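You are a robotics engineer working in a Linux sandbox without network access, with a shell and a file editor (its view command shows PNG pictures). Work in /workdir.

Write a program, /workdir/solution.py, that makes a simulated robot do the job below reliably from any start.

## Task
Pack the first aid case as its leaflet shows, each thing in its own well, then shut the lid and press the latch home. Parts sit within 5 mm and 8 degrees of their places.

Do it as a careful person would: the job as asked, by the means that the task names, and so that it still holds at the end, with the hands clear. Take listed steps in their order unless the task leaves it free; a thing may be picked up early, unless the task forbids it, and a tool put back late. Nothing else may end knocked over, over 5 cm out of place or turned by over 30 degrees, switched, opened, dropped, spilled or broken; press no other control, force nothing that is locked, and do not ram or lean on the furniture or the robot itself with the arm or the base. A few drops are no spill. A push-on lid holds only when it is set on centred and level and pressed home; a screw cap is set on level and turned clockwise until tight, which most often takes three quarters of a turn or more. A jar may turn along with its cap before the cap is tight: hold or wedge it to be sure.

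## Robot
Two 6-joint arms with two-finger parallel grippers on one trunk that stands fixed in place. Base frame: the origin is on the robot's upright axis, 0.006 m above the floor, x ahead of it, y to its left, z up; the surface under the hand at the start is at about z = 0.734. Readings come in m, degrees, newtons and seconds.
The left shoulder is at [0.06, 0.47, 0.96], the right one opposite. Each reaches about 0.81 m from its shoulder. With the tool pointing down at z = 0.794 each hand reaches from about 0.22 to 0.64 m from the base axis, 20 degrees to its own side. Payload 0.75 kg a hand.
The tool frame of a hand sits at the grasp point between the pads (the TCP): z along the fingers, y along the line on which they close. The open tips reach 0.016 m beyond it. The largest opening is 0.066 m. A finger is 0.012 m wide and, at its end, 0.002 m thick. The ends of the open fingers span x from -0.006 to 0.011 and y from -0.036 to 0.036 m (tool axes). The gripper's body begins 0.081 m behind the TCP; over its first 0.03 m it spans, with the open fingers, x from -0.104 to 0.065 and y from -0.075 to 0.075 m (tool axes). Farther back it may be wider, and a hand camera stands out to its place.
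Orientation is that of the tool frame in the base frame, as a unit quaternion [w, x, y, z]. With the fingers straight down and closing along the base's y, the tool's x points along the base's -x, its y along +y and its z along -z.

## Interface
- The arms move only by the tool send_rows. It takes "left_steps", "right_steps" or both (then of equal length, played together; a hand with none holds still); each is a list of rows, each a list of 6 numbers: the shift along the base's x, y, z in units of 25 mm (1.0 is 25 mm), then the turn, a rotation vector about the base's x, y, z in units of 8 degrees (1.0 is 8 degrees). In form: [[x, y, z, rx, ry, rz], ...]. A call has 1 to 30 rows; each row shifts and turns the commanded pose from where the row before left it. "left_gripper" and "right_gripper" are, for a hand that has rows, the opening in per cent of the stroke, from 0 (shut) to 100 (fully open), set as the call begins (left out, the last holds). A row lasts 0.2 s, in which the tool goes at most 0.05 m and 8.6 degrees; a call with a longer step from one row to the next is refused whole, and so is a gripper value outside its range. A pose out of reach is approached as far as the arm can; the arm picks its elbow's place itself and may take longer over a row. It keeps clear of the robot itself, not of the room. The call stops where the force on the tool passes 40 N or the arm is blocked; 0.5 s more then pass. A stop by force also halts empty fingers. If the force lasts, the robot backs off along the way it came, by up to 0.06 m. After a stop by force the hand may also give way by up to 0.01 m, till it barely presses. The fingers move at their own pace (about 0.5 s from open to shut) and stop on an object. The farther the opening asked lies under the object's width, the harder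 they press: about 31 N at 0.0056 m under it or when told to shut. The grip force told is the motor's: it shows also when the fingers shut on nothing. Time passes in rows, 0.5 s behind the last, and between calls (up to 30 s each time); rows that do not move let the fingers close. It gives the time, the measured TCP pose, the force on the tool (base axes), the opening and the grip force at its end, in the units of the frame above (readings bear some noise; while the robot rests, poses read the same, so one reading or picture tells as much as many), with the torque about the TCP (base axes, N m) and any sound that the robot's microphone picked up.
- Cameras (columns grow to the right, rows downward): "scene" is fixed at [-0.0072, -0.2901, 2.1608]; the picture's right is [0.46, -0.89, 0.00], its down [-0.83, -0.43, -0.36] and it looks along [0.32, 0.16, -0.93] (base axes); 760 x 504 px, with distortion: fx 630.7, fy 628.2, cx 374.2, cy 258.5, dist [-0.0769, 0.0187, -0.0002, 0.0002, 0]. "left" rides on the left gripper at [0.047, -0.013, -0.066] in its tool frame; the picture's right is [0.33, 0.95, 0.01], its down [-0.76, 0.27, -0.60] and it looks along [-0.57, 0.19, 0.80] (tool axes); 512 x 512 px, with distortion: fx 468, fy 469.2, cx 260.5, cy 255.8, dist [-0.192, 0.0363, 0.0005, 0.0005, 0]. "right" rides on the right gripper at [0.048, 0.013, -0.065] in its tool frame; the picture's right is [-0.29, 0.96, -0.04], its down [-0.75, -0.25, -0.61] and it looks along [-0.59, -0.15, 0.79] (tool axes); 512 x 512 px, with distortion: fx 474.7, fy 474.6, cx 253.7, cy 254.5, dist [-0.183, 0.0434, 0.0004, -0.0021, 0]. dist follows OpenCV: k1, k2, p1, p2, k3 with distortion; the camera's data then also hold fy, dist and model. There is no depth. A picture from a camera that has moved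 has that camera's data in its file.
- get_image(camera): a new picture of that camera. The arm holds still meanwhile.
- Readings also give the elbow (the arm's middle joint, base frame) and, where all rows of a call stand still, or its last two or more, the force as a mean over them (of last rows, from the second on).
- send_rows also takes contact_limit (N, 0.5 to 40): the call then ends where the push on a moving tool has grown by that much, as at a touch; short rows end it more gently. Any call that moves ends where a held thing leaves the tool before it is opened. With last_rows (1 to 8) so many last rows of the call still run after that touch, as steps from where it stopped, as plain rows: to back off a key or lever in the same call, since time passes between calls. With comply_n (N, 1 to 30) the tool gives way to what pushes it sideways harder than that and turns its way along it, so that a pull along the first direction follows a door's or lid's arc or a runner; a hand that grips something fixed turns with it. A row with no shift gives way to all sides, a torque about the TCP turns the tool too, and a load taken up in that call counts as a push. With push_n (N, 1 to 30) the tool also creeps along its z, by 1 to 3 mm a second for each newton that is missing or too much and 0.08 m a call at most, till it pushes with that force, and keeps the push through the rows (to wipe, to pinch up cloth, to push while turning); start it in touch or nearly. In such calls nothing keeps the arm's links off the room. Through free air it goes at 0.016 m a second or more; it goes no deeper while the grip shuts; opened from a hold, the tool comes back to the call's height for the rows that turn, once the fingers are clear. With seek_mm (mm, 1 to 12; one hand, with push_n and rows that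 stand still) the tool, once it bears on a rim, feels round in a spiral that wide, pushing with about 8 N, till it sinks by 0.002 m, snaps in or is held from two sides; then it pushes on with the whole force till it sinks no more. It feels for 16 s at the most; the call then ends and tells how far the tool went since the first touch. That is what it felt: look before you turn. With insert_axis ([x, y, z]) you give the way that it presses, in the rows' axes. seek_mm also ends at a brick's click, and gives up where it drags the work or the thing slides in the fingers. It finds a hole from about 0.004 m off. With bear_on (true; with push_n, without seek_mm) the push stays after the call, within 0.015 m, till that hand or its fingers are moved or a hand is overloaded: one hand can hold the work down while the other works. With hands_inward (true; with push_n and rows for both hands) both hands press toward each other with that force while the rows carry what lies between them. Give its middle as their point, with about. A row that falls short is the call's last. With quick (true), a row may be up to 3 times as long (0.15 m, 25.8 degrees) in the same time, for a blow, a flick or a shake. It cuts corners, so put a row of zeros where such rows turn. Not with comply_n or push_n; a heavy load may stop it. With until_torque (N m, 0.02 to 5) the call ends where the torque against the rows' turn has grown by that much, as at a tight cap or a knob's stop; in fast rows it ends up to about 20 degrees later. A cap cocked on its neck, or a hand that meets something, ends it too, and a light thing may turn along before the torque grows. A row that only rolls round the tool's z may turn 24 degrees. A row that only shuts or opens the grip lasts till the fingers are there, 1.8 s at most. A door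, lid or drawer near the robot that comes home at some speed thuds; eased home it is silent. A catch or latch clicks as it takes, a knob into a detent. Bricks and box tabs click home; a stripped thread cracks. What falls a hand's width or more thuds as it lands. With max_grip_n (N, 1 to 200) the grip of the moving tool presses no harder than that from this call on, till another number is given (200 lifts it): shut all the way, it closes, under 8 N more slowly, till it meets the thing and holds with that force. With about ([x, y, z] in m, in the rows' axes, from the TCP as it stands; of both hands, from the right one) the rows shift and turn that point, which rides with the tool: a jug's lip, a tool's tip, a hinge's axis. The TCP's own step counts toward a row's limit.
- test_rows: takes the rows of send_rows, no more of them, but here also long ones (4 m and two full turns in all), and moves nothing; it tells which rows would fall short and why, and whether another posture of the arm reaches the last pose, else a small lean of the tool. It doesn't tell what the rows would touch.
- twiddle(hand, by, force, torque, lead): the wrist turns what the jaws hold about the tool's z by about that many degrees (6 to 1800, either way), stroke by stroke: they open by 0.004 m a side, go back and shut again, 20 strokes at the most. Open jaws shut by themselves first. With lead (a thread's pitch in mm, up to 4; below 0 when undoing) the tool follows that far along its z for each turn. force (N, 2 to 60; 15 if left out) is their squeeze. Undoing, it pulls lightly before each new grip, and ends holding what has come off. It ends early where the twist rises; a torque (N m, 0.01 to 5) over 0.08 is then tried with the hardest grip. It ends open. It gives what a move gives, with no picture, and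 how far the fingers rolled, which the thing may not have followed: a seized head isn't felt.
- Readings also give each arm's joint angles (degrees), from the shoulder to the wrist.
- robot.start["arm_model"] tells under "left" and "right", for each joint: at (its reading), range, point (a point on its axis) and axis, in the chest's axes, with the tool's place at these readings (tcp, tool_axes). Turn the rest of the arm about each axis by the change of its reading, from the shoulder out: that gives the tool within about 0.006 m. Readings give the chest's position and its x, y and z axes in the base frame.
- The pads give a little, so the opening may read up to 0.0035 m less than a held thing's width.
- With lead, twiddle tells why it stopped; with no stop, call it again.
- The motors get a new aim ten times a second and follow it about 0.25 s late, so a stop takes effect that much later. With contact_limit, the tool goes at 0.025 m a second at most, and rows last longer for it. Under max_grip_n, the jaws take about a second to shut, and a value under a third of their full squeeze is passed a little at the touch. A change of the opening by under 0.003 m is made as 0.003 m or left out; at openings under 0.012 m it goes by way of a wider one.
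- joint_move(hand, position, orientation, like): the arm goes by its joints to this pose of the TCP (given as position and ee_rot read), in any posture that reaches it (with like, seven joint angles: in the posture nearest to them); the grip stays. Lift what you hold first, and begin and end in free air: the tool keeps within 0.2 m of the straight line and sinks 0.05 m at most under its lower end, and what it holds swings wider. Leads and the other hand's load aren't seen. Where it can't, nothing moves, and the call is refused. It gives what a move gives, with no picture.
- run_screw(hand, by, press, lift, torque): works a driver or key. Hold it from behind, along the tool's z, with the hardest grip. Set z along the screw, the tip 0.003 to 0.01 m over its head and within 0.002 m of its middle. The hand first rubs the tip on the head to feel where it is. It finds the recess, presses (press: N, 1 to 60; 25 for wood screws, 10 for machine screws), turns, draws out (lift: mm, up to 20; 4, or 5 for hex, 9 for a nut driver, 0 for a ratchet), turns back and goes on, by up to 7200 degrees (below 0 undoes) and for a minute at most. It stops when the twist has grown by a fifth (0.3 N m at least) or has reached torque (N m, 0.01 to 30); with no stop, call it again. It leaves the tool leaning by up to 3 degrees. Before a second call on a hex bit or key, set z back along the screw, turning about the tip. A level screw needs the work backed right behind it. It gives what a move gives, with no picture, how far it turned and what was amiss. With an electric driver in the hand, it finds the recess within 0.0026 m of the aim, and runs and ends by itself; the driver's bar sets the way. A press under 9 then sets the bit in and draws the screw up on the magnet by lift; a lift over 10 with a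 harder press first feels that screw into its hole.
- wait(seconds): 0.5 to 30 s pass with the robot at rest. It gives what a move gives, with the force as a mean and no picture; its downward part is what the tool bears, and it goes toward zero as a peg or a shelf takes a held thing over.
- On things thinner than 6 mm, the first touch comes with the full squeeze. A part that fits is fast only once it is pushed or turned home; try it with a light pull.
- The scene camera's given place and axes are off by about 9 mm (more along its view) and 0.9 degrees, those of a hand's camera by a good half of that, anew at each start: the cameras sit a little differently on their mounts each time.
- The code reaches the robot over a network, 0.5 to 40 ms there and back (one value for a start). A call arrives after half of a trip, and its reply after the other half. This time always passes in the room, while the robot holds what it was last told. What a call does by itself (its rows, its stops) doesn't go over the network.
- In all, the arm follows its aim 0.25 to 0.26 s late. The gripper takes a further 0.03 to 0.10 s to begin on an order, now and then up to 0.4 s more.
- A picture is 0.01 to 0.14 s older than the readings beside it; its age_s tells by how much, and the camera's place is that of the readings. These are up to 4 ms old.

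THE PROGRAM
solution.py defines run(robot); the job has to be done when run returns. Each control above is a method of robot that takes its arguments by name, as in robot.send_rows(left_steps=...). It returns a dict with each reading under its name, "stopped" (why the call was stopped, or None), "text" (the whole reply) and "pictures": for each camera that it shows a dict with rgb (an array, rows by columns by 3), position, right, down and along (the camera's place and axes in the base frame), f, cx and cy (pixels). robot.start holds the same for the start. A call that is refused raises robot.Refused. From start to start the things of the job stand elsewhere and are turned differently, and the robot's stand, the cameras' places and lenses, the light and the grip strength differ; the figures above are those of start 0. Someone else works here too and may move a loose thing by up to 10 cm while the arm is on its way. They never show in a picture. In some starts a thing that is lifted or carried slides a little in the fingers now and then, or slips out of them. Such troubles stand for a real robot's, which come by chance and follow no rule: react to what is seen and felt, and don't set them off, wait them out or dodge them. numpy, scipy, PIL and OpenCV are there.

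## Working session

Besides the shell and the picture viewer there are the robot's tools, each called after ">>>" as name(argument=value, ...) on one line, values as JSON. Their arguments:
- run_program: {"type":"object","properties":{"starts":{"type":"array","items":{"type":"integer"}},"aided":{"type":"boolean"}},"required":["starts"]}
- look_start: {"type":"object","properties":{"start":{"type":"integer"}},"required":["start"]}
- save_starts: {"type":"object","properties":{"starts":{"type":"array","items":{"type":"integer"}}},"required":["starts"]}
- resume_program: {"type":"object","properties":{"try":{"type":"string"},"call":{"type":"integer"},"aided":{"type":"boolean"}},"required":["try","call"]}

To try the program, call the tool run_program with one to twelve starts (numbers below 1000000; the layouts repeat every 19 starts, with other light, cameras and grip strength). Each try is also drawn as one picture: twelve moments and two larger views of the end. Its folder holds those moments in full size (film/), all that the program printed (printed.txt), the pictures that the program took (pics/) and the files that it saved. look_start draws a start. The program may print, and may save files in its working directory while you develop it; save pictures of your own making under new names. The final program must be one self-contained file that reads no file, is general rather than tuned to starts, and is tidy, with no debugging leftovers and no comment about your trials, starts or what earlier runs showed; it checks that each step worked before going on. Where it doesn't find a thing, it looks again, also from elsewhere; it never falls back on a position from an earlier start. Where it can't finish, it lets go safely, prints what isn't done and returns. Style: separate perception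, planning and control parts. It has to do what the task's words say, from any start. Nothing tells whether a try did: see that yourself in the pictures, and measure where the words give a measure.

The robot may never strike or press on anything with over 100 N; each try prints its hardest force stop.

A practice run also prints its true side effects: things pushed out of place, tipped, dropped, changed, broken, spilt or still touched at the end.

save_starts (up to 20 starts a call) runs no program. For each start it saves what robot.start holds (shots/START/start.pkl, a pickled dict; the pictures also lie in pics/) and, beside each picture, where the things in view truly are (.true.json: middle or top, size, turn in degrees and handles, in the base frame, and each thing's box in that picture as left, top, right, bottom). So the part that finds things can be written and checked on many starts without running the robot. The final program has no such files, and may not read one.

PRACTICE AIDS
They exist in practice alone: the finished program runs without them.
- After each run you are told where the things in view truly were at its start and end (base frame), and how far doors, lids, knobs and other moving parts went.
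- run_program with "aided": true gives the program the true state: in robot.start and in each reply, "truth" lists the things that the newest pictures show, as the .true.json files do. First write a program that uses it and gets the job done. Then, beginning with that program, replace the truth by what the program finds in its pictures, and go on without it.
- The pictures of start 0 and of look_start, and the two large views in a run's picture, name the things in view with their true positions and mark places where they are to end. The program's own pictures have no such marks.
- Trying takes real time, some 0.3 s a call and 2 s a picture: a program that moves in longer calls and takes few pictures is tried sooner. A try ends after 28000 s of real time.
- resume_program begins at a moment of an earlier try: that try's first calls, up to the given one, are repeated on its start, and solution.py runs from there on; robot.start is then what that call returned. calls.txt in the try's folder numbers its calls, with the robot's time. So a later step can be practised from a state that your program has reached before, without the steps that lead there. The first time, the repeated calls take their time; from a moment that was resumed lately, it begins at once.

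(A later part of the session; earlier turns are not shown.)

>>> run_program(starts=[19,21,23,25,27,29,31,32,35,36], aided=true)

```text
start 19: the program ran to its end; ended at 104 s after 83 calls; force stops 0; side effects: none; picture: runs/006_start19/film.png
truly, at the start (base frame, m): first aid case middle [0.419, -0.032, 0.784], turned 177.0 degrees; white dressing carton middle [0.312, -0.163, 0.753], turned 87.0 degrees; purple lozenge carton middle [0.368, 0.301, 0.76], turned 135.0 degrees; yellow plaster carton middle [0.445, 0.336, 0.774], turned 23.0 degrees; small saline bottle middle [0.62, 0.296, 0.795], turned -180.0 degrees; small antiseptic bottle middle [0.288, 0.116, 0.795], turned 84.0 degrees; red balm pot middle [0.504, -0.375, 0.757], turned -78.0 degrees; long crepe bandage middle [0.513, 0.373, 0.749]; long crepe bandage middle [0.522, 0.114, 0.749]; long crepe bandage middle [0.587, 0.2, 0.749]; lift out tray middle [0.355, -0.318, 0.748], turned -61.0 degrees; short crepe bandage middle [0.375, 0.211, 0.747]; plaster tape reel middle [0.46, -0.199, 0.748], turned 101.0 degrees; plaster tape reel middle [0.38, -0.525, 0.748], turned 125.0 degrees; green latch middle [0.412, -0.192, 1.011], turned to 70.0 degrees (shut 0.0, open 80.0); case lid middle [0.412, -0.177, 0.909], turned to 110.0 degrees (shut 0.0, open 110.0)
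truly, at the end (base frame, m): first aid case middle [0.419, -0.032, 0.784], turned 177.0 degrees; white dressing carton middle [0.312, -0.163, 0.753], turned 87.0 degrees; purple lozenge carton middle [0.368, 0.301, 0.76], turned 135.0 degrees; yellow plaster carton middle [0.445, 0.336, 0.774], turned 23.0 degrees; small saline bottle middle [0.62, 0.296, 0.795], turned -180.0 degrees; small antiseptic bottle middle [0.288, 0.116, 0.795], turned 84.0 degrees; red balm pot middle [0.504, -0.375, 0.757], turned -78.0 degrees; long crepe bandage middle [0.513, 0.373, 0.749]; long crepe bandage middle [0.522, 0.114, 0.749]; long crepe bandage middle [0.587, 0.2, 0.749]; lift out tray middle [0.355, -0.318, 0.748], turned -61.0 degrees; short crepe bandage middle [0.375, 0.211, 0.747]; plaster tape reel middle [0.46, -0.199, 0.748], turned 101.0 degrees; plaster tape reel middle [0.38, -0.525, 0.748], turned 125.0 degrees; green latch middle [0.412, -0.192, 1.011], turned to 70.0 degrees (shut 0.0, open 80.0); first aid case leaflet middle [0.68, -0.366, 0.874], turned -91.0 degrees
truly, parts that move: green latch turns from 0 (shut) to 80 (open) degrees: 70 at the start, 70 to 70 on the way, 70 at the end; case lid turns from 0 (shut) to 110 (open) degrees: 110 at the start, 110 to 110 on the way, 110 at the end

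start 21: the program ran to its end; ended at 102 s after 83 calls; force stops 0; side effects: none; picture: runs/006_start21/film.png
truly, at the start (base frame, m): first aid case middle [0.398, -0.271, 0.797], turned -95.0 degrees; white dressing carton middle [0.366, -0.612, 0.767], turned 87.0 degrees; purple lozenge carton middle [0.615, -0.591, 0.774], turned -5.0 degrees; yellow plaster carton middle [0.594, -0.141, 0.787], turned 139.0 degrees; small saline bottle middle [0.28, -0.07, 0.807], turned -148.0 degrees; small antiseptic bottle middle [0.446, 0.057, 0.807], turned -8.0 degrees; red balm pot middle [0.449, 0.152, 0.771], turned 114.0 degrees; long crepe bandage middle [0.472, -0.012, 0.763]; long crepe bandage middle [0.401, -0.081, 0.763]; long crepe bandage middle [0.334, 0.229, 0.763]; lift out tray middle [0.462, -0.504, 0.763], turned -101.0 degrees; short crepe bandage middle [0.604, -0.677, 0.761]; plaster tape reel middle [0.573, -0.355, 0.762], turned 72.0 degrees; plaster tape reel middle [0.641, 0.021, 0.762], turned -87.0 degrees; green latch middle [0.551, -0.284, 1.015], turned to 70.0 degrees (shut 0.0, open 80.0); case lid middle [0.537, -0.283, 0.917], turned to 110.0 degrees (shut 0.0, open 110.0)
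truly, at the end (base frame, m): first aid case middle [0.398, -0.271, 0.797], turned -95.0 degrees; purple lozenge carton middle [0.615, -0.591, 0.774], turned -5.0 degrees; yellow plaster carton middle [0.594, -0.141, 0.787], turned 139.0 degrees; small saline bottle middle [0.28, -0.07, 0.807], turned -148.0 degrees; small antiseptic bottle middle [0.446, 0.057, 0.807], turned -8.0 degrees; red balm pot middle [0.449, 0.152, 0.771], turned 114.0 degrees; long crepe bandage middle [0.472, -0.012, 0.763]; long crepe bandage middle [0.401, -0.081, 0.763]; long crepe bandage middle [0.334, 0.229, 0.763]; lift out tray middle [0.462, -0.504, 0.763], turned -101.0 degrees; short crepe bandage middle [0.604, -0.677, 0.761]; plaster tape reel middle [0.573, -0.355, 0.762], turned 72.0 degrees; plaster tape reel middle [0.641, 0.021, 0.762], turned -87.0 degrees; green latch middle [0.551, -0.284, 1.015], turned to 70.0 degrees (shut 0.0, open 80.0); case lid middle [0.537, -0.283, 0.917], turned to 110.0 degrees (shut 0.0, open 110.0); green case handle middle [0.543, -0.285, 0.888], turned to 0.0 degrees (shut 0.0, open 90.0)
truly, parts that move: green latch turns from 0 (shut) to 80 (open) degrees: 70 at the start, 70 to 70 on the way, 70 at the end; case lid turns from 0 (shut) to 110 (open) degrees: 110 at the start, 110 to 110 on the way, 110 at the end; green case handle turns from 0 (shut) to 90 (open) degrees: 0 at the start, 0 to 0 on the way, 0 at the end

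start 23: the program ran to its end; ended at 103 s after 83 calls; force stops 0; side effects: none; picture: runs/006_start23/film.png
truly, at the start (base frame, m): first aid case middle [0.541, 0.026, 0.791], turned 31.0 degrees; white dressing carton middle [0.384, -0.484, 0.762], turned -38.0 degrees; purple lozenge carton middle [0.574, -0.18, 0.769], turned 24.0 degrees; yellow plaster carton middle [0.701, 0.265, 0.782], turned 159.0 degrees; small saline bottle middle [0.324, -0.093, 0.802], turned -4.0 degrees; small antiseptic bottle middle [0.362, 0.365, 0.802], turned -36.0 degrees; red balm pot middle [0.351, 0.012, 0.766], turned -167.0 degrees; long crepe bandage middle [0.436, 0.248, 0.759]; long crepe bandage middle [0.558, 0.361, 0.759]; long crepe bandage middle [0.299, 0.143, 0.759]; lift out tray middle [0.365, -0.288, 0.758], turned -2.0 degrees; short crepe bandage middle [0.552, -0.308, 0.757]; plaster tape reel middle [0.507, -0.503, 0.758], turned -165.0 degrees; plaster tape reel middle [0.481, 0.398, 0.758], turned 123.0 degrees; green latch middle [0.463, 0.156, 1.006], turned to 70.0 degrees (shut 0.0, open 80.0); case lid middle [0.47, 0.144, 0.91], turned to 110.0 degrees (shut 0.0, open 110.0)
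truly, at the end (base frame, m): first aid case middle [0.541, 0.026, 0.791], turned 31.0 degrees; white dressing carton middle [0.384, -0.484, 0.762], turned -38.0 degrees; purple lozenge carton middle [0.574, -0.18, 0.769], turned 24.0 degrees; yellow plaster carton middle [0.701, 0.265, 0.782], turned 159.0 degrees; small saline bottle middle [0.324, -0.093, 0.802], turned -4.0 degrees; small antiseptic bottle middle [0.362, 0.365, 0.802], turned -36.0 degrees; red balm pot middle [0.351, 0.012, 0.766], turned -167.0 degrees; long crepe bandage middle [0.436, 0.248, 0.759]; long crepe bandage middle [0.558, 0.361, 0.759]; long crepe bandage middle [0.299, 0.143, 0.759]; lift out tray middle [0.365, -0.288, 0.758], turned -2.0 degrees; short crepe bandage middle [0.552, -0.308, 0.757]; plaster tape reel middle [0.507, -0.503, 0.758], turned -165.0 degrees; plaster tape reel middle [0.481, 0.398, 0.758], turned 123.0 degrees; green latch middle [0.463, 0.156, 1.006], turned to 70.0 degrees (shut 0.0, open 80.0); case lid middle [0.47, 0.144, 0.91], turned to 110.0 degrees (shut 0.0, open 110.0)
truly, parts that move: green latch turns from 0 (shut) to 80 (open) degrees: 70 at the start, 70 to 70 on the way, 70 at the end; case lid turns from 0 (shut) to 110 (open) degrees: 110 at the start, 110 to 110 on the way, 110 at the end

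start 25: the program ran to its end; ended at 104 s after 83 calls; force stops 0; side effects: none; picture: runs/006_start25/film.png
truly, at the start (base frame, m): first aid case middle [0.47, -0.245, 0.781], turned -88.0 degrees; white dressing carton middle [0.467, -0.71, 0.752], turned 14.0 degrees; purple lozenge carton middle [0.364, -0.63, 0.759], turned 60.0 degrees; yellow plaster carton middle [0.321, 0.148, 0.772], turned -2.0 degrees; small saline bottle middle [0.331, -0.202, 0.791], turned -176.0 degrees; small antiseptic bottle middle [0.43, -0.025, 0.791], turned 87.0 degrees; red balm pot middle [0.352, -0.061, 0.757], turned 165.0 degrees; long crepe bandage middle [0.531, 0.251, 0.749]; long crepe bandage middle [0.625, 0.18, 0.749]; long crepe bandage middle [0.428, 0.067, 0.749]; lift out tray middle [0.423, -0.518, 0.749], turned -65.0 degrees; short crepe bandage middle [0.551, -0.548, 0.747]; plaster tape reel middle [0.583, -0.151, 0.748], turned -160.0 degrees; plaster tape reel middle [0.635, 0.074, 0.748], turned -69.0 degrees; green latch middle [0.617, -0.241, 0.989], turned to 70.0 degrees (shut 0.0, open 80.0); case lid middle [0.603, -0.241, 0.895], turned to 110.0 degrees (shut 0.0, open 110.0)
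truly, at the end (base frame, m): first aid case middle [0.47, -0.245, 0.781], turned -88.0 degrees; white dressing carton middle [0.467, -0.71, 0.752], turned 14.0 degrees; purple lozenge carton middle [0.364, -0.63, 0.759], turned 60.0 degrees; yellow plaster carton middle [0.321, 0.148, 0.772], turned -2.0 degrees; small saline bottle middle [0.331, -0.202, 0.791], turned -176.0 degrees; small antiseptic bottle middle [0.43, -0.025, 0.791], turned 87.0 degrees; red balm pot middle [0.352, -0.061, 0.757], turned 165.0 degrees; long crepe bandage middle [0.531, 0.251, 0.749]; long crepe bandage middle [0.625, 0.18, 0.749]; long crepe bandage middle [0.428, 0.067, 0.749]; lift out tray middle [0.423, -0.518, 0.749], turned -65.0 degrees; short crepe bandage middle [0.551, -0.548, 0.747]; plaster tape reel middle [0.583, -0.151, 0.748], turned -160.0 degrees; plaster tape reel middle [0.635, 0.074, 0.748], turned -69.0 degrees; green latch middle [0.617, -0.241, 0.989], turned to 70.0 degrees (shut 0.0, open 80.0); case lid middle [0.603, -0.241, 0.895], turned to 110.0 degrees (shut 0.0, open 110.0)
truly, parts that move: green latch turns from 0 (shut) to 80 (open) degrees: 70 at the start, 70 to 70 on the way, 70 at the end; case lid turns from 0 (shut) to 110 (open) degrees: 110 at the start, 110 to 110 on the way, 110 at the end

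start 27: the program ran to its end; ended at 100 s after 83 calls; force stops 2, the hardest at 40 N; side effects: none; picture: runs/006_start27/film.png
truly, at the start (base frame, m): first aid case middle [0.524, 0.003, 0.788], turned -30.0 degrees; white dressing carton middle [0.44, -0.376, 0.759], turned -61.0 degrees; purple lozenge carton middle [0.565, -0.389, 0.766], turned 99.0 degrees; yellow plaster carton middle [0.342, 0.222, 0.779], turned -1.0 degrees; small saline bottle middle [0.574, 0.33, 0.798], turned -157.0 degrees; small antiseptic bottle middle [0.419, 0.555, 0.798], turned 23.0 degrees; red balm pot middle [0.67, 0.206, 0.764], turned -114.0 degrees; long crepe bandage middle [0.478, 0.252, 0.756]; long crepe bandage middle [0.276, 0.437, 0.756]; long crepe bandage middle [0.401, 0.339, 0.756]; lift out tray middle [0.411, -0.217, 0.756], turned -62.0 degrees; short crepe bandage middle [0.54, -0.272, 0.754]; plaster tape reel middle [0.309, -0.148, 0.755], turned 52.0 degrees; plaster tape reel middle [0.573, 0.231, 0.755], turned 13.0 degrees; green latch middle [0.597, 0.129, 0.995], turned to 70.0 degrees (shut 0.0, open 80.0); case lid middle [0.59, 0.117, 0.901], turned to 110.0 degrees (shut 0.0, open 110.0)
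truly, at the end (base frame, m): first aid case middle [0.524, 0.003, 0.788], turned -30.0 degrees; white dressing carton middle [0.44, -0.376, 0.759], turned -61.0 degrees; purple lozenge carton middle [0.565, -0.389, 0.766], turned 99.0 degrees; yellow plaster carton middle [0.342, 0.222, 0.779], turned -1.0 degrees; small saline bottle middle [0.574, 0.33, 0.798], turned -157.0 degrees; small antiseptic bottle middle [0.419, 0.555, 0.798], turned 23.0 degrees; red balm pot middle [0.67, 0.206, 0.764], turned -114.0 degrees; long crepe bandage middle [0.478, 0.252, 0.756]; long crepe bandage middle [0.276, 0.437, 0.756]; long crepe bandage middle [0.401, 0.339, 0.756]; lift out tray middle [0.411, -0.217, 0.756], turned -62.0 degrees; short crepe bandage middle [0.54, -0.272, 0.754]; plaster tape reel middle [0.309, -0.148, 0.755], turned 52.0 degrees; plaster tape reel middle [0.573, 0.231, 0.755], turned 13.0 degrees
truly, parts that move: green latch turns from 0 (shut) to 80 (open) degrees: 70 at the start, 70 to 70 on the way, 70 at the end; case lid turns from 0 (shut) to 110 (open) degrees: 110 at the start, 110 to 110 on the way, 110 at the end
stopped in row 7 (right hand): the arm was blocked; the commanded pose is now the measured one
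stopped in row 5 (right hand): the force on the tool passed its limit at 40 N (the readings are from after the stop); the commanded pose is now the measured one
stopped in row 8 (right hand): the arm was blocked (hand on something outside); the commanded pose is now the measured one
stopped in row 2 (right hand): the force on the tool passed its limit at 40 N (the readings are from after the stop); the commanded pose is now the measured one

start 29: the program ran to its end; ended at 104 s after 83 calls; force stops 0; side effects: none; picture: runs/006_start29/film.png
truly, at the start (base frame, m): first aid case middle [0.57, -0.008, 0.794], turned -4.0 degrees; white dressing carton middle [0.316, -0.415, 0.763], turned -154.0 degrees; purple lozenge carton middle [0.36, -0.043, 0.77], turned -106.0 degrees; yellow plaster carton middle [0.579, -0.38, 0.784], turned -174.0 degrees; small saline bottle middle [0.685, 0.293, 0.805], turned -113.0 degrees; small antiseptic bottle middle [0.642, 0.186, 0.805], turned -125.0 degrees; red balm pot middle [0.489, 0.398, 0.768], turned 105.0 degrees; long crepe bandage middle [0.475, 0.244, 0.759]; long crepe bandage middle [0.323, 0.316, 0.759]; long crepe bandage middle [0.634, 0.36, 0.759]; lift out tray middle [0.386, -0.228, 0.759], turned -77.0 degrees; short crepe bandage middle [0.342, 0.056, 0.758]; plaster tape reel middle [0.486, -0.353, 0.759], turned 70.0 degrees; plaster tape reel middle [0.416, -0.434, 0.759], turned 151.0 degrees; green latch middle [0.581, 0.151, 1.018], turned to 70.0 degrees (shut 0.0, open 80.0); case lid middle [0.58, 0.136, 0.917], turned to 110.0 degrees (shut 0.0, open 110.0)
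truly, at the end (base frame, m): first aid case middle [0.57, -0.008, 0.794], turned -4.0 degrees; white dressing carton middle [0.316, -0.415, 0.763], turned -154.0 degrees; purple lozenge carton middle [0.36, -0.043, 0.77], turned -106.0 degrees; yellow plaster carton middle [0.579, -0.38, 0.784], turned -174.0 degrees; small saline bottle middle [0.685, 0.293, 0.805], turned -113.0 degrees; small antiseptic bottle middle [0.642, 0.186, 0.805], turned -125.0 degrees; red balm pot middle [0.489, 0.398, 0.768], turned 105.0 degrees; long crepe bandage middle [0.475, 0.244, 0.759]; long crepe bandage middle [0.323, 0.316, 0.759]; long crepe bandage middle [0.634, 0.36, 0.759]; lift out tray middle [0.386, -0.228, 0.759], turned -77.0 degrees; short crepe bandage middle [0.342, 0.056, 0.758]; plaster tape reel middle [0.486, -0.353, 0.759], turned 70.0 degrees; plaster tape reel middle [0.416, -0.434, 0.759], turned 151.0 degrees; green latch middle [0.581, 0.151, 1.018], turned to 70.0 degrees (shut 0.0, open 80.0); case lid middle [0.58, 0.136, 0.917], turned to 110.0 degrees (shut 0.0, open 110.0)
truly, parts that move: green latch turns from 0 (shut) to 80 (open) degrees: 70 at the start, 70 to 70 on the way, 70 at the end; case lid turns from 0 (shut) to 110 (open) degrees: 110 at the start, 110 to 110 on the way, 110 at the end

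start 31: the program ran to its end; ended at 104 s after 83 calls; force stops 0; side effects: none; picture: runs/006_start31/film.png
truly, at the start (base frame, m): first aid case middle [0.469, -0.17, 0.78], turned -89.0 degrees; white dressing carton middle [0.503, -0.454, 0.75], turned 107.0 degrees; purple lozenge carton middle [0.3, 0.036, 0.757], turned 166.0 degrees; yellow plaster carton middle [0.47, 0.262, 0.77], turned 10.0 degrees; small saline bottle middle [0.594, 0.16, 0.79], turned -122.0 degrees; small antiseptic bottle middle [0.612, -0.116, 0.79], turned 146.0 degrees; red balm pot middle [0.591, -0.292, 0.754], turned 76.0 degrees; long crepe bandage middle [0.283, -0.155, 0.746]; long crepe bandage middle [0.564, 0.034, 0.746]; long crepe bandage middle [0.348, 0.256, 0.746]; lift out tray middle [0.334, -0.397, 0.746], turned -94.0 degrees; short crepe bandage middle [0.351, -0.632, 0.745]; plaster tape reel middle [0.374, 0.206, 0.746], turned -126.0 degrees; plaster tape reel middle [0.529, -0.605, 0.746], turned 57.0 degrees; green latch middle [0.622, -0.168, 0.996], turned to 70.0 degrees (shut 0.0, open 80.0); case lid middle [0.608, -0.168, 0.899], turned to 110.0 degrees (shut 0.0, open 110.0)
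truly, at the end (base frame, m): first aid case middle [0.469, -0.17, 0.78], turned -89.0 degrees; white dressing carton middle [0.503, -0.454, 0.75], turned 107.0 degrees; purple lozenge carton middle [0.3, 0.036, 0.757], turned 166.0 degrees; yellow plaster carton middle [0.47, 0.262, 0.77], turned 10.0 degrees; small saline bottle middle [0.594, 0.16, 0.79], turned -122.0 degrees; small antiseptic bottle middle [0.612, -0.116, 0.79], turned 146.0 degrees; red balm pot middle [0.591, -0.292, 0.754], turned 76.0 degrees; long crepe bandage middle [0.283, -0.155, 0.746]; long crepe bandage middle [0.564, 0.034, 0.746]; long crepe bandage middle [0.348, 0.256, 0.746]; lift out tray middle [0.334, -0.397, 0.746], turned -94.0 degrees; short crepe bandage middle [0.351, -0.632, 0.745]; plaster tape reel middle [0.374, 0.206, 0.746], turned -126.0 degrees; plaster tape reel middle [0.529, -0.605, 0.746], turned 57.0 degrees; green latch middle [0.622, -0.168, 0.996], turned to 70.0 degrees (shut 0.0, open 80.0); first aid case leaflet middle [0.716, -0.554, 0.857], turned -89.0 degrees
truly, parts that move: green latch turns from 0 (shut) to 80 (open) degrees: 70 at the start, 70 to 70 on the way, 70 at the end; case lid turns from 0 (shut) to 110 (open) degrees: 110 at the start, 110 to 110 on the way, 110 at the end

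start 32: the program ran to its end; ended at 103 s after 83 calls; force stops 0; side effects: none; picture: runs/006_start32/film.png
truly, at the start (base frame, m): first aid case middle [0.518, 0.025, 0.797], turned -178.0 degrees; white dressing carton middle [0.389, -0.481, 0.767], turned -54.0 degrees; purple lozenge carton middle [0.366, -0.165, 0.774], turned 34.0 degrees; yellow plaster carton middle [0.529, -0.178, 0.787], turned 148.0 degrees; small saline bottle middle [0.285, 0.341, 0.807], turned 61.0 degrees; small antiseptic bottle middle [0.299, 0.045, 0.807], turned 121.0 degrees; red balm pot middle [0.653, -0.361, 0.771], turned 68.0 degrees; long crepe bandage middle [0.335, 0.169, 0.763]; long crepe bandage middle [0.389, 0.374, 0.763]; long crepe bandage middle [0.525, 0.402, 0.763]; lift out tray middle [0.372, -0.304, 0.763], turned -91.0 degrees; short crepe bandage middle [0.58, -0.271, 0.762]; plaster tape reel middle [0.438, 0.209, 0.763], turned 164.0 degrees; plaster tape reel middle [0.569, 0.236, 0.763], turned 134.0 degrees; green latch middle [0.523, -0.128, 1.013], turned to 70.0 degrees (shut 0.0, open 80.0); case lid middle [0.523, -0.114, 0.916], turned to 110.0 degrees (shut 0.0, open 110.0)
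truly, at the end (base frame, m): first aid case middle [0.518, 0.025, 0.797], turned -178.0 degrees; white dressing carton middle [0.389, -0.481, 0.767], turned -54.0 degrees; purple lozenge carton middle [0.366, -0.165, 0.774], turned 34.0 degrees; yellow plaster carton middle [0.529, -0.178, 0.787], turned 148.0 degrees; small saline bottle middle [0.285, 0.341, 0.807], turned 61.0 degrees; small antiseptic bottle middle [0.299, 0.045, 0.807], turned 121.0 degrees; red balm pot middle [0.653, -0.361, 0.771], turned 68.0 degrees; long crepe bandage middle [0.335, 0.169, 0.763]; long crepe bandage middle [0.389, 0.374, 0.763]; long crepe bandage middle [0.525, 0.402, 0.763]; lift out tray middle [0.372, -0.304, 0.763], turned -91.0 degrees; short crepe bandage middle [0.58, -0.271, 0.762]; plaster tape reel middle [0.438, 0.209, 0.763], turned 164.0 degrees; plaster tape reel middle [0.569, 0.236, 0.763], turned 134.0 degrees; green latch middle [0.523, -0.128, 1.013], turned to 70.0 degrees (shut 0.0, open 80.0); case lid middle [0.523, -0.114, 0.916], turned to 110.0 degrees (shut 0.0, open 110.0)
truly, parts that move: green latch turns from 0 (shut) to 80 (open) degrees: 70 at the start, 70 to 70 on the way, 70 at the end; case lid turns from 0 (shut) to 110 (open) degrees: 110 at the start, 110 to 110 on the way, 110 at the end

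start 35: the program ran to its end; ended at 104 s after 83 calls; force stops 0; side effects: none; picture: runs/006_start35/film.png
truly, at the start (base frame, m): first aid case middle [0.515, -0.041, 0.783], turned 4.0 degrees; white dressing carton middle [0.355, -0.528, 0.755], turned 4.0 degrees; purple lozenge carton middle [0.268, -0.502, 0.761], turned 180.0 degrees; yellow plaster carton middle [0.469, 0.212, 0.774], turned 108.0 degrees; small saline bottle middle [0.493, 0.135, 0.793], turned 74.0 degrees; small antiseptic bottle middle [0.639, 0.375, 0.793], turned 161.0 degrees; red balm pot middle [0.68, 0.171, 0.759], turned -15.0 degrees; long crepe bandage middle [0.325, 0.137, 0.751]; long crepe bandage middle [0.608, 0.257, 0.751]; long crepe bandage middle [0.503, 0.354, 0.751]; lift out tray middle [0.359, -0.284, 0.751], turned -8.0 degrees; short crepe bandage middle [0.378, 0.276, 0.749]; plaster tape reel middle [0.456, -0.333, 0.75], turned -41.0 degrees; plaster tape reel middle [0.533, -0.405, 0.75], turned 86.0 degrees; green latch middle [0.504, 0.106, 0.992], turned to 70.0 degrees (shut 0.0, open 80.0); case lid middle [0.505, 0.093, 0.898], turned to 110.0 degrees (shut 0.0, open 110.0)
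truly, at the end (base frame, m): first aid case middle [0.515, -0.041, 0.783], turned 4.0 degrees; white dressing carton middle [0.355, -0.528, 0.755], turned 4.0 degrees; purple lozenge carton middle [0.268, -0.502, 0.761], turned 180.0 degrees; yellow plaster carton middle [0.469, 0.212, 0.774], turned 108.0 degrees; small saline bottle middle [0.493, 0.135, 0.793], turned 74.0 degrees; small antiseptic bottle middle [0.639, 0.375, 0.793], turned 161.0 degrees; red balm pot middle [0.68, 0.171, 0.759], turned -15.0 degrees; long crepe bandage middle [0.325, 0.137, 0.751]; long crepe bandage middle [0.608, 0.257, 0.751]; long crepe bandage middle [0.503, 0.354, 0.751]; lift out tray middle [0.359, -0.284, 0.751], turned -8.0 degrees; short crepe bandage middle [0.378, 0.276, 0.749]; plaster tape reel middle [0.456, -0.333, 0.75], turned -41.0 degrees; plaster tape reel middle [0.533, -0.405, 0.75], turned 86.0 degrees; first aid case leaflet middle [0.727, -0.419, 0.874], turned -98.0 degrees; green latch middle [0.504, 0.106, 0.992], turned to 70.0 degrees (shut 0.0, open 80.0)
truly, parts that move: green latch turns from 0 (shut) to 80 (open) degrees: 70 at the start, 70 to 70 on the way, 70 at the end; case lid turns from 0 (shut) to 110 (open) degrees: 110 at the start, 110 to 110 on the way, 110 at the end

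start 36: the program ran to its end; ended at 103 s after 83 calls; force stops 0; side effects: none; picture: runs/006_start36/film.png
truly, at the start (base frame, m): first aid case middle [0.594, -0.108, 0.782], turned 79.0 degrees; white dressing carton middle [0.414, -0.571, 0.753], turned -86.0 degrees; purple lozenge carton middle [0.383, 0.096, 0.759], turned -96.0 degrees; yellow plaster carton middle [0.596, 0.107, 0.773], turned 174.0 degrees; small saline bottle middle [0.428, 0.307, 0.792], turned 21.0 degrees; small antiseptic bottle middle [0.441, 0.247, 0.792], turned -160.0 degrees; red balm pot middle [0.305, -0.231, 0.757], turned 71.0 degrees; long crepe bandage middle [0.519, 0.361, 0.749]; long crepe bandage middle [0.461, 0.147, 0.749]; long crepe bandage middle [0.641, 0.299, 0.749]; lift out tray middle [0.344, -0.391, 0.749], turned -144.0 degrees; short crepe bandage middle [0.326, -0.067, 0.747]; plaster tape reel middle [0.427, -0.272, 0.748], turned -171.0 degrees; plaster tape reel middle [0.36, 0.37, 0.748], turned -74.0 degrees; green latch middle [0.446, -0.079, 0.996], turned to 70.0 degrees (shut 0.0, open 80.0); case lid middle [0.459, -0.081, 0.899], turned to 110.0 degrees (shut 0.0, open 110.0)
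truly, at the end (base frame, m): first aid case middle [0.594, -0.108, 0.782], turned 79.0 degrees; white dressing carton middle [0.414, -0.571, 0.753], turned -86.0 degrees; purple lozenge carton middle [0.383, 0.096, 0.759], turned -96.0 degrees; yellow plaster carton middle [0.596, 0.107, 0.773], turned 174.0 degrees; small saline bottle middle [0.428, 0.307, 0.792], turned 21.0 degrees; small antiseptic bottle middle [0.441, 0.247, 0.792], turned -160.0 degrees; red balm pot middle [0.305, -0.231, 0.757], turned 71.0 degrees; long crepe bandage middle [0.519, 0.361, 0.749]; long crepe bandage middle [0.461, 0.147, 0.749]; long crepe bandage middle [0.641, 0.299, 0.749]; lift out tray middle [0.344, -0.391, 0.749], turned -144.0 degrees; short crepe bandage middle [0.326, -0.067, 0.747]; plaster tape reel middle [0.427, -0.272, 0.748], turned -171.0 degrees; plaster tape reel middle [0.36, 0.37, 0.748], turned -74.0 degrees; first aid case leaflet middle [0.638, -0.492, 0.877], turned -88.0 degrees; green latch middle [0.446, -0.079, 0.996], turned to 70.0 degrees (shut 0.0, open 80.0)
truly, parts that move: green latch turns from 0 (shut) to 80 (open) degrees: 70 at the start, 70 to 70 on the way, 70 at the end; case lid turns from 0 (shut) to 110 (open) degrees: 110 at the start, 110 to 110 on the way, 110 at the end
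```

```bash
cd /workdir && ls -la . src dev tmp runs && cat src/00_geometry.py
```

```text
.:
total 48
drwxr-xr-x  9 agent agent 4096 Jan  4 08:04 .
drwxr-xr-x 22 root  root  4096 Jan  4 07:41 ..
drwxr-xr-x  3 agent agent 4096 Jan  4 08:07 dev
drwxr-xr-x  2 agent agent 4096 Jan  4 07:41 pics
drwxr-xr-x 19 agent agent 4096 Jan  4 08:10 runs
drwxr-xr-x 22 agent agent 4096 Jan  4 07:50 shots
-rw-r--r--  1 agent agent 1749 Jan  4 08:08 solution.py
drwxr-xr-x  2 agent agent 4096 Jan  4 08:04 src
drwxr-xr-x  3 agent agent 4096 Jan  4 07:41 start0
drwxr-xr-x  2 agent agent 4096 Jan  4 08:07 tmp
-rw-r--r--  1 agent agent  900 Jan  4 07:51 tools_survey.py

dev:
total 32
drwxr-xr-x 3 agent agent 4096 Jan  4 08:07 .
drwxr-xr-x 9 agent agent 4096 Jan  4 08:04 ..
drwxr-xr-x 2 agent agent 4096 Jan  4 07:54 __pycache__
-rw-r--r-- 1 agent agent  933 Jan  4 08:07 armfit.py
-rw-r--r-- 1 agent agent 4849 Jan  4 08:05 ba.py
-rw-r--r-- 1 agent agent 1829 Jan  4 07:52 base0.py
-rw-r--r-- 1 agent agent 2802 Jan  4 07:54 kin0.py

runs:
total 76
drwxr-xr-x 19 agent agent 4096 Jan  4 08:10 .
drwxr-xr-x  9 agent agent 4096 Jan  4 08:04 ..
drwxr-xr-x  3 agent agent 4096 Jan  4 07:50 002_start1
drwxr-xr-x  4 agent agent 4096 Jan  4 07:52 003_start1
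drwxr-xr-x  4 agent agent 4096 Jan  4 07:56 004_start1
drwxr-xr-x  4 agent agent 4096 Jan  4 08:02 005_start1
drwxr-xr-x  4 agent agent 4096 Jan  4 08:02 005_start11
drwxr-xr-x  4 agent agent 4096 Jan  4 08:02 005_start18
drwxr-xr-x  4 agent agent 4096 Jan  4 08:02 005_start9
drwxr-xr-x  4 agent agent 4096 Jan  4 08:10 006_start19
drwxr-xr-x  4 agent agent 4096 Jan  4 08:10 006_start21
drwxr-xr-x  4 agent agent 4096 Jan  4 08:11 006_start23
drwxr-xr-x  4 agent agent 4096 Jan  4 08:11 006_start25
drwxr-xr-x  4 agent agent 4096 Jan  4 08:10 006_start27
drwxr-xr-x  4 agent agent 4096 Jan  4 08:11 006_start29
drwxr-xr-x  4 agent agent 4096 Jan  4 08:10 006_start31
drwxr-xr-x  4 agent agent 4096 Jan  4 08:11 006_start32
drwxr-xr-x  4 agent agent 4096 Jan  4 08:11 006_start35
drwxr-xr-x  4 agent agent 4096 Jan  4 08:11 006_start36

src:
total 32
drwxr-xr-x 2 agent agent  4096 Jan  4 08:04 .
drwxr-xr-x 9 agent agent  4096 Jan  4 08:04 ..
-rw-r--r-- 1 agent agent  2615 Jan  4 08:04 00_geometry.py
-rw-r--r-- 1 agent agent  6452 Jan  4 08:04 10_shape.py
-rw-r--r-- 1 agent agent 10178 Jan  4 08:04 30_edges.py

tmp:
total 19896
drwxr-xr-x 2 agent agent    4096 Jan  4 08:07 .
drwxr-xr-x 9 agent agent    4096 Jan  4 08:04 ..
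-rw-r--r-- 1 agent agent    1143 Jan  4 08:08 a.py
-rw-r--r-- 1 agent agent    2476 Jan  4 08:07 b.py
-rw-r--r-- 1 agent agent    2264 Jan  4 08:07 c.py
-rw-r--r-- 1 agent agent    1015 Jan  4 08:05 case.json
-rw-r--r-- 1 agent agent 3115423 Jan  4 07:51 m0.png
-rw-r--r-- 1 agent agent 2905872 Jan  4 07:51 m1.png
-rw-r--r-- 1 agent agent 4298776 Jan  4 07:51 m2.png
-rw-r--r-- 1 agent agent 3201028 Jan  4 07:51 m3.png
-rw-r--r-- 1 agent agent 3132722 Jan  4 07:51 m4.png
-rw-r--r-- 1 agent agent  638982 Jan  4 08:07 poses.pkl
-rw-r--r-- 1 agent agent   30136 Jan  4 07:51 survey.txt
-rw-r--r-- 1 agent agent 3009583 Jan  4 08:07 v.png
"""Packs the first aid case as its leaflet shows, shuts the lid and presses the latch home.

The file has five parts: geometry, models of the robot and the things, perception, planning and
control. Lengths are in metres and angles in radians, except in the models' tables (millimetres).
"""
import itertools
from dataclasses import dataclass, field

import cv2
import numpy as np
from scipy.spatial.transform import Rotation

# ==================================================================================================
# Geometry
# ==================================================================================================

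MM = 0.001
DEG = np.pi / 180
X, Y, Z = np.eye(3)


def unit(v):
    return v / np.maximum(np.linalg.norm(v, axis=-1, keepdims=True), 1e-12)


def wrap(angle, period=2 * np.pi):
    return (angle + period / 2) % period - period / 2


def shift(x=0.0, y=0.0, z=0.0):
    """Translation as 4 x 4 matrices; like all helpers here it works on batches too."""
    v = np.stack(np.broadcast_arrays(x, y, z), -1)
    pose = np.zeros(v.shape[:-1] + (4, 4)) + np.eye(4)
    pose[..., :3, 3] = v
    return pose


def turn(axis, angle):
    """Rotation about coordinate axis number `axis`."""
    i, j = (axis + 1) % 3, (axis + 2) % 3
    pose = np.zeros(np.shape(angle) + (4, 4)) + np.eye(4)
    pose[..., i, i] = pose[..., j, j] = np.cos(angle)
    pose[..., j, i] = np.sin(angle)
    pose[..., i, j] = -pose[..., j, i]
    return pose


def inverse(pose):
    result = np.zeros_like(pose) + np.eye(4)
    result[..., :3, :3] = np.swapaxes(pose[..., :3, :3], -1, -2)
    result[..., :3, 3:] = -result[..., :3, :3] @ pose[..., :3, 3:]
    return result


def to_pose(step):
    """Pose from six numbers: a translation and a rotation vector."""
    step = np.asarray(step, float)
    pose = shift(*np.moveaxis(step[..., :3], -1, 0))
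    rotation = Rotation.from_rotvec(step[..., 3:].reshape(-1, 3).copy()).as_matrix()
    pose[..., :3, :3] = rotation.reshape(step.shape[:-1] + (3, 3))
    return pose


def to_step(pose):
    vector = Rotation.from_matrix(pose[..., :3, :3].reshape(-1, 3, 3).copy()).as_rotvec()
    return np.concatenate([pose[..., :3, 3], vector.reshape(pose.shape[:-2] + (3,))], -1)


def carry(pose, points):
    """Points (n, 3) taken through one pose or a batch of poses."""
    return points @ np.swapaxes(pose[..., :3, :3], -1, -2) + pose[..., None, :3, 3]


def scaled(pose, factor):
    result = pose.copy()
    result[..., :3, 3] *= np.asarray(factor)[..., None]
    return result


def heading(vector):
    return np.arctan2(vector[..., 1], vector[..., 0])
```

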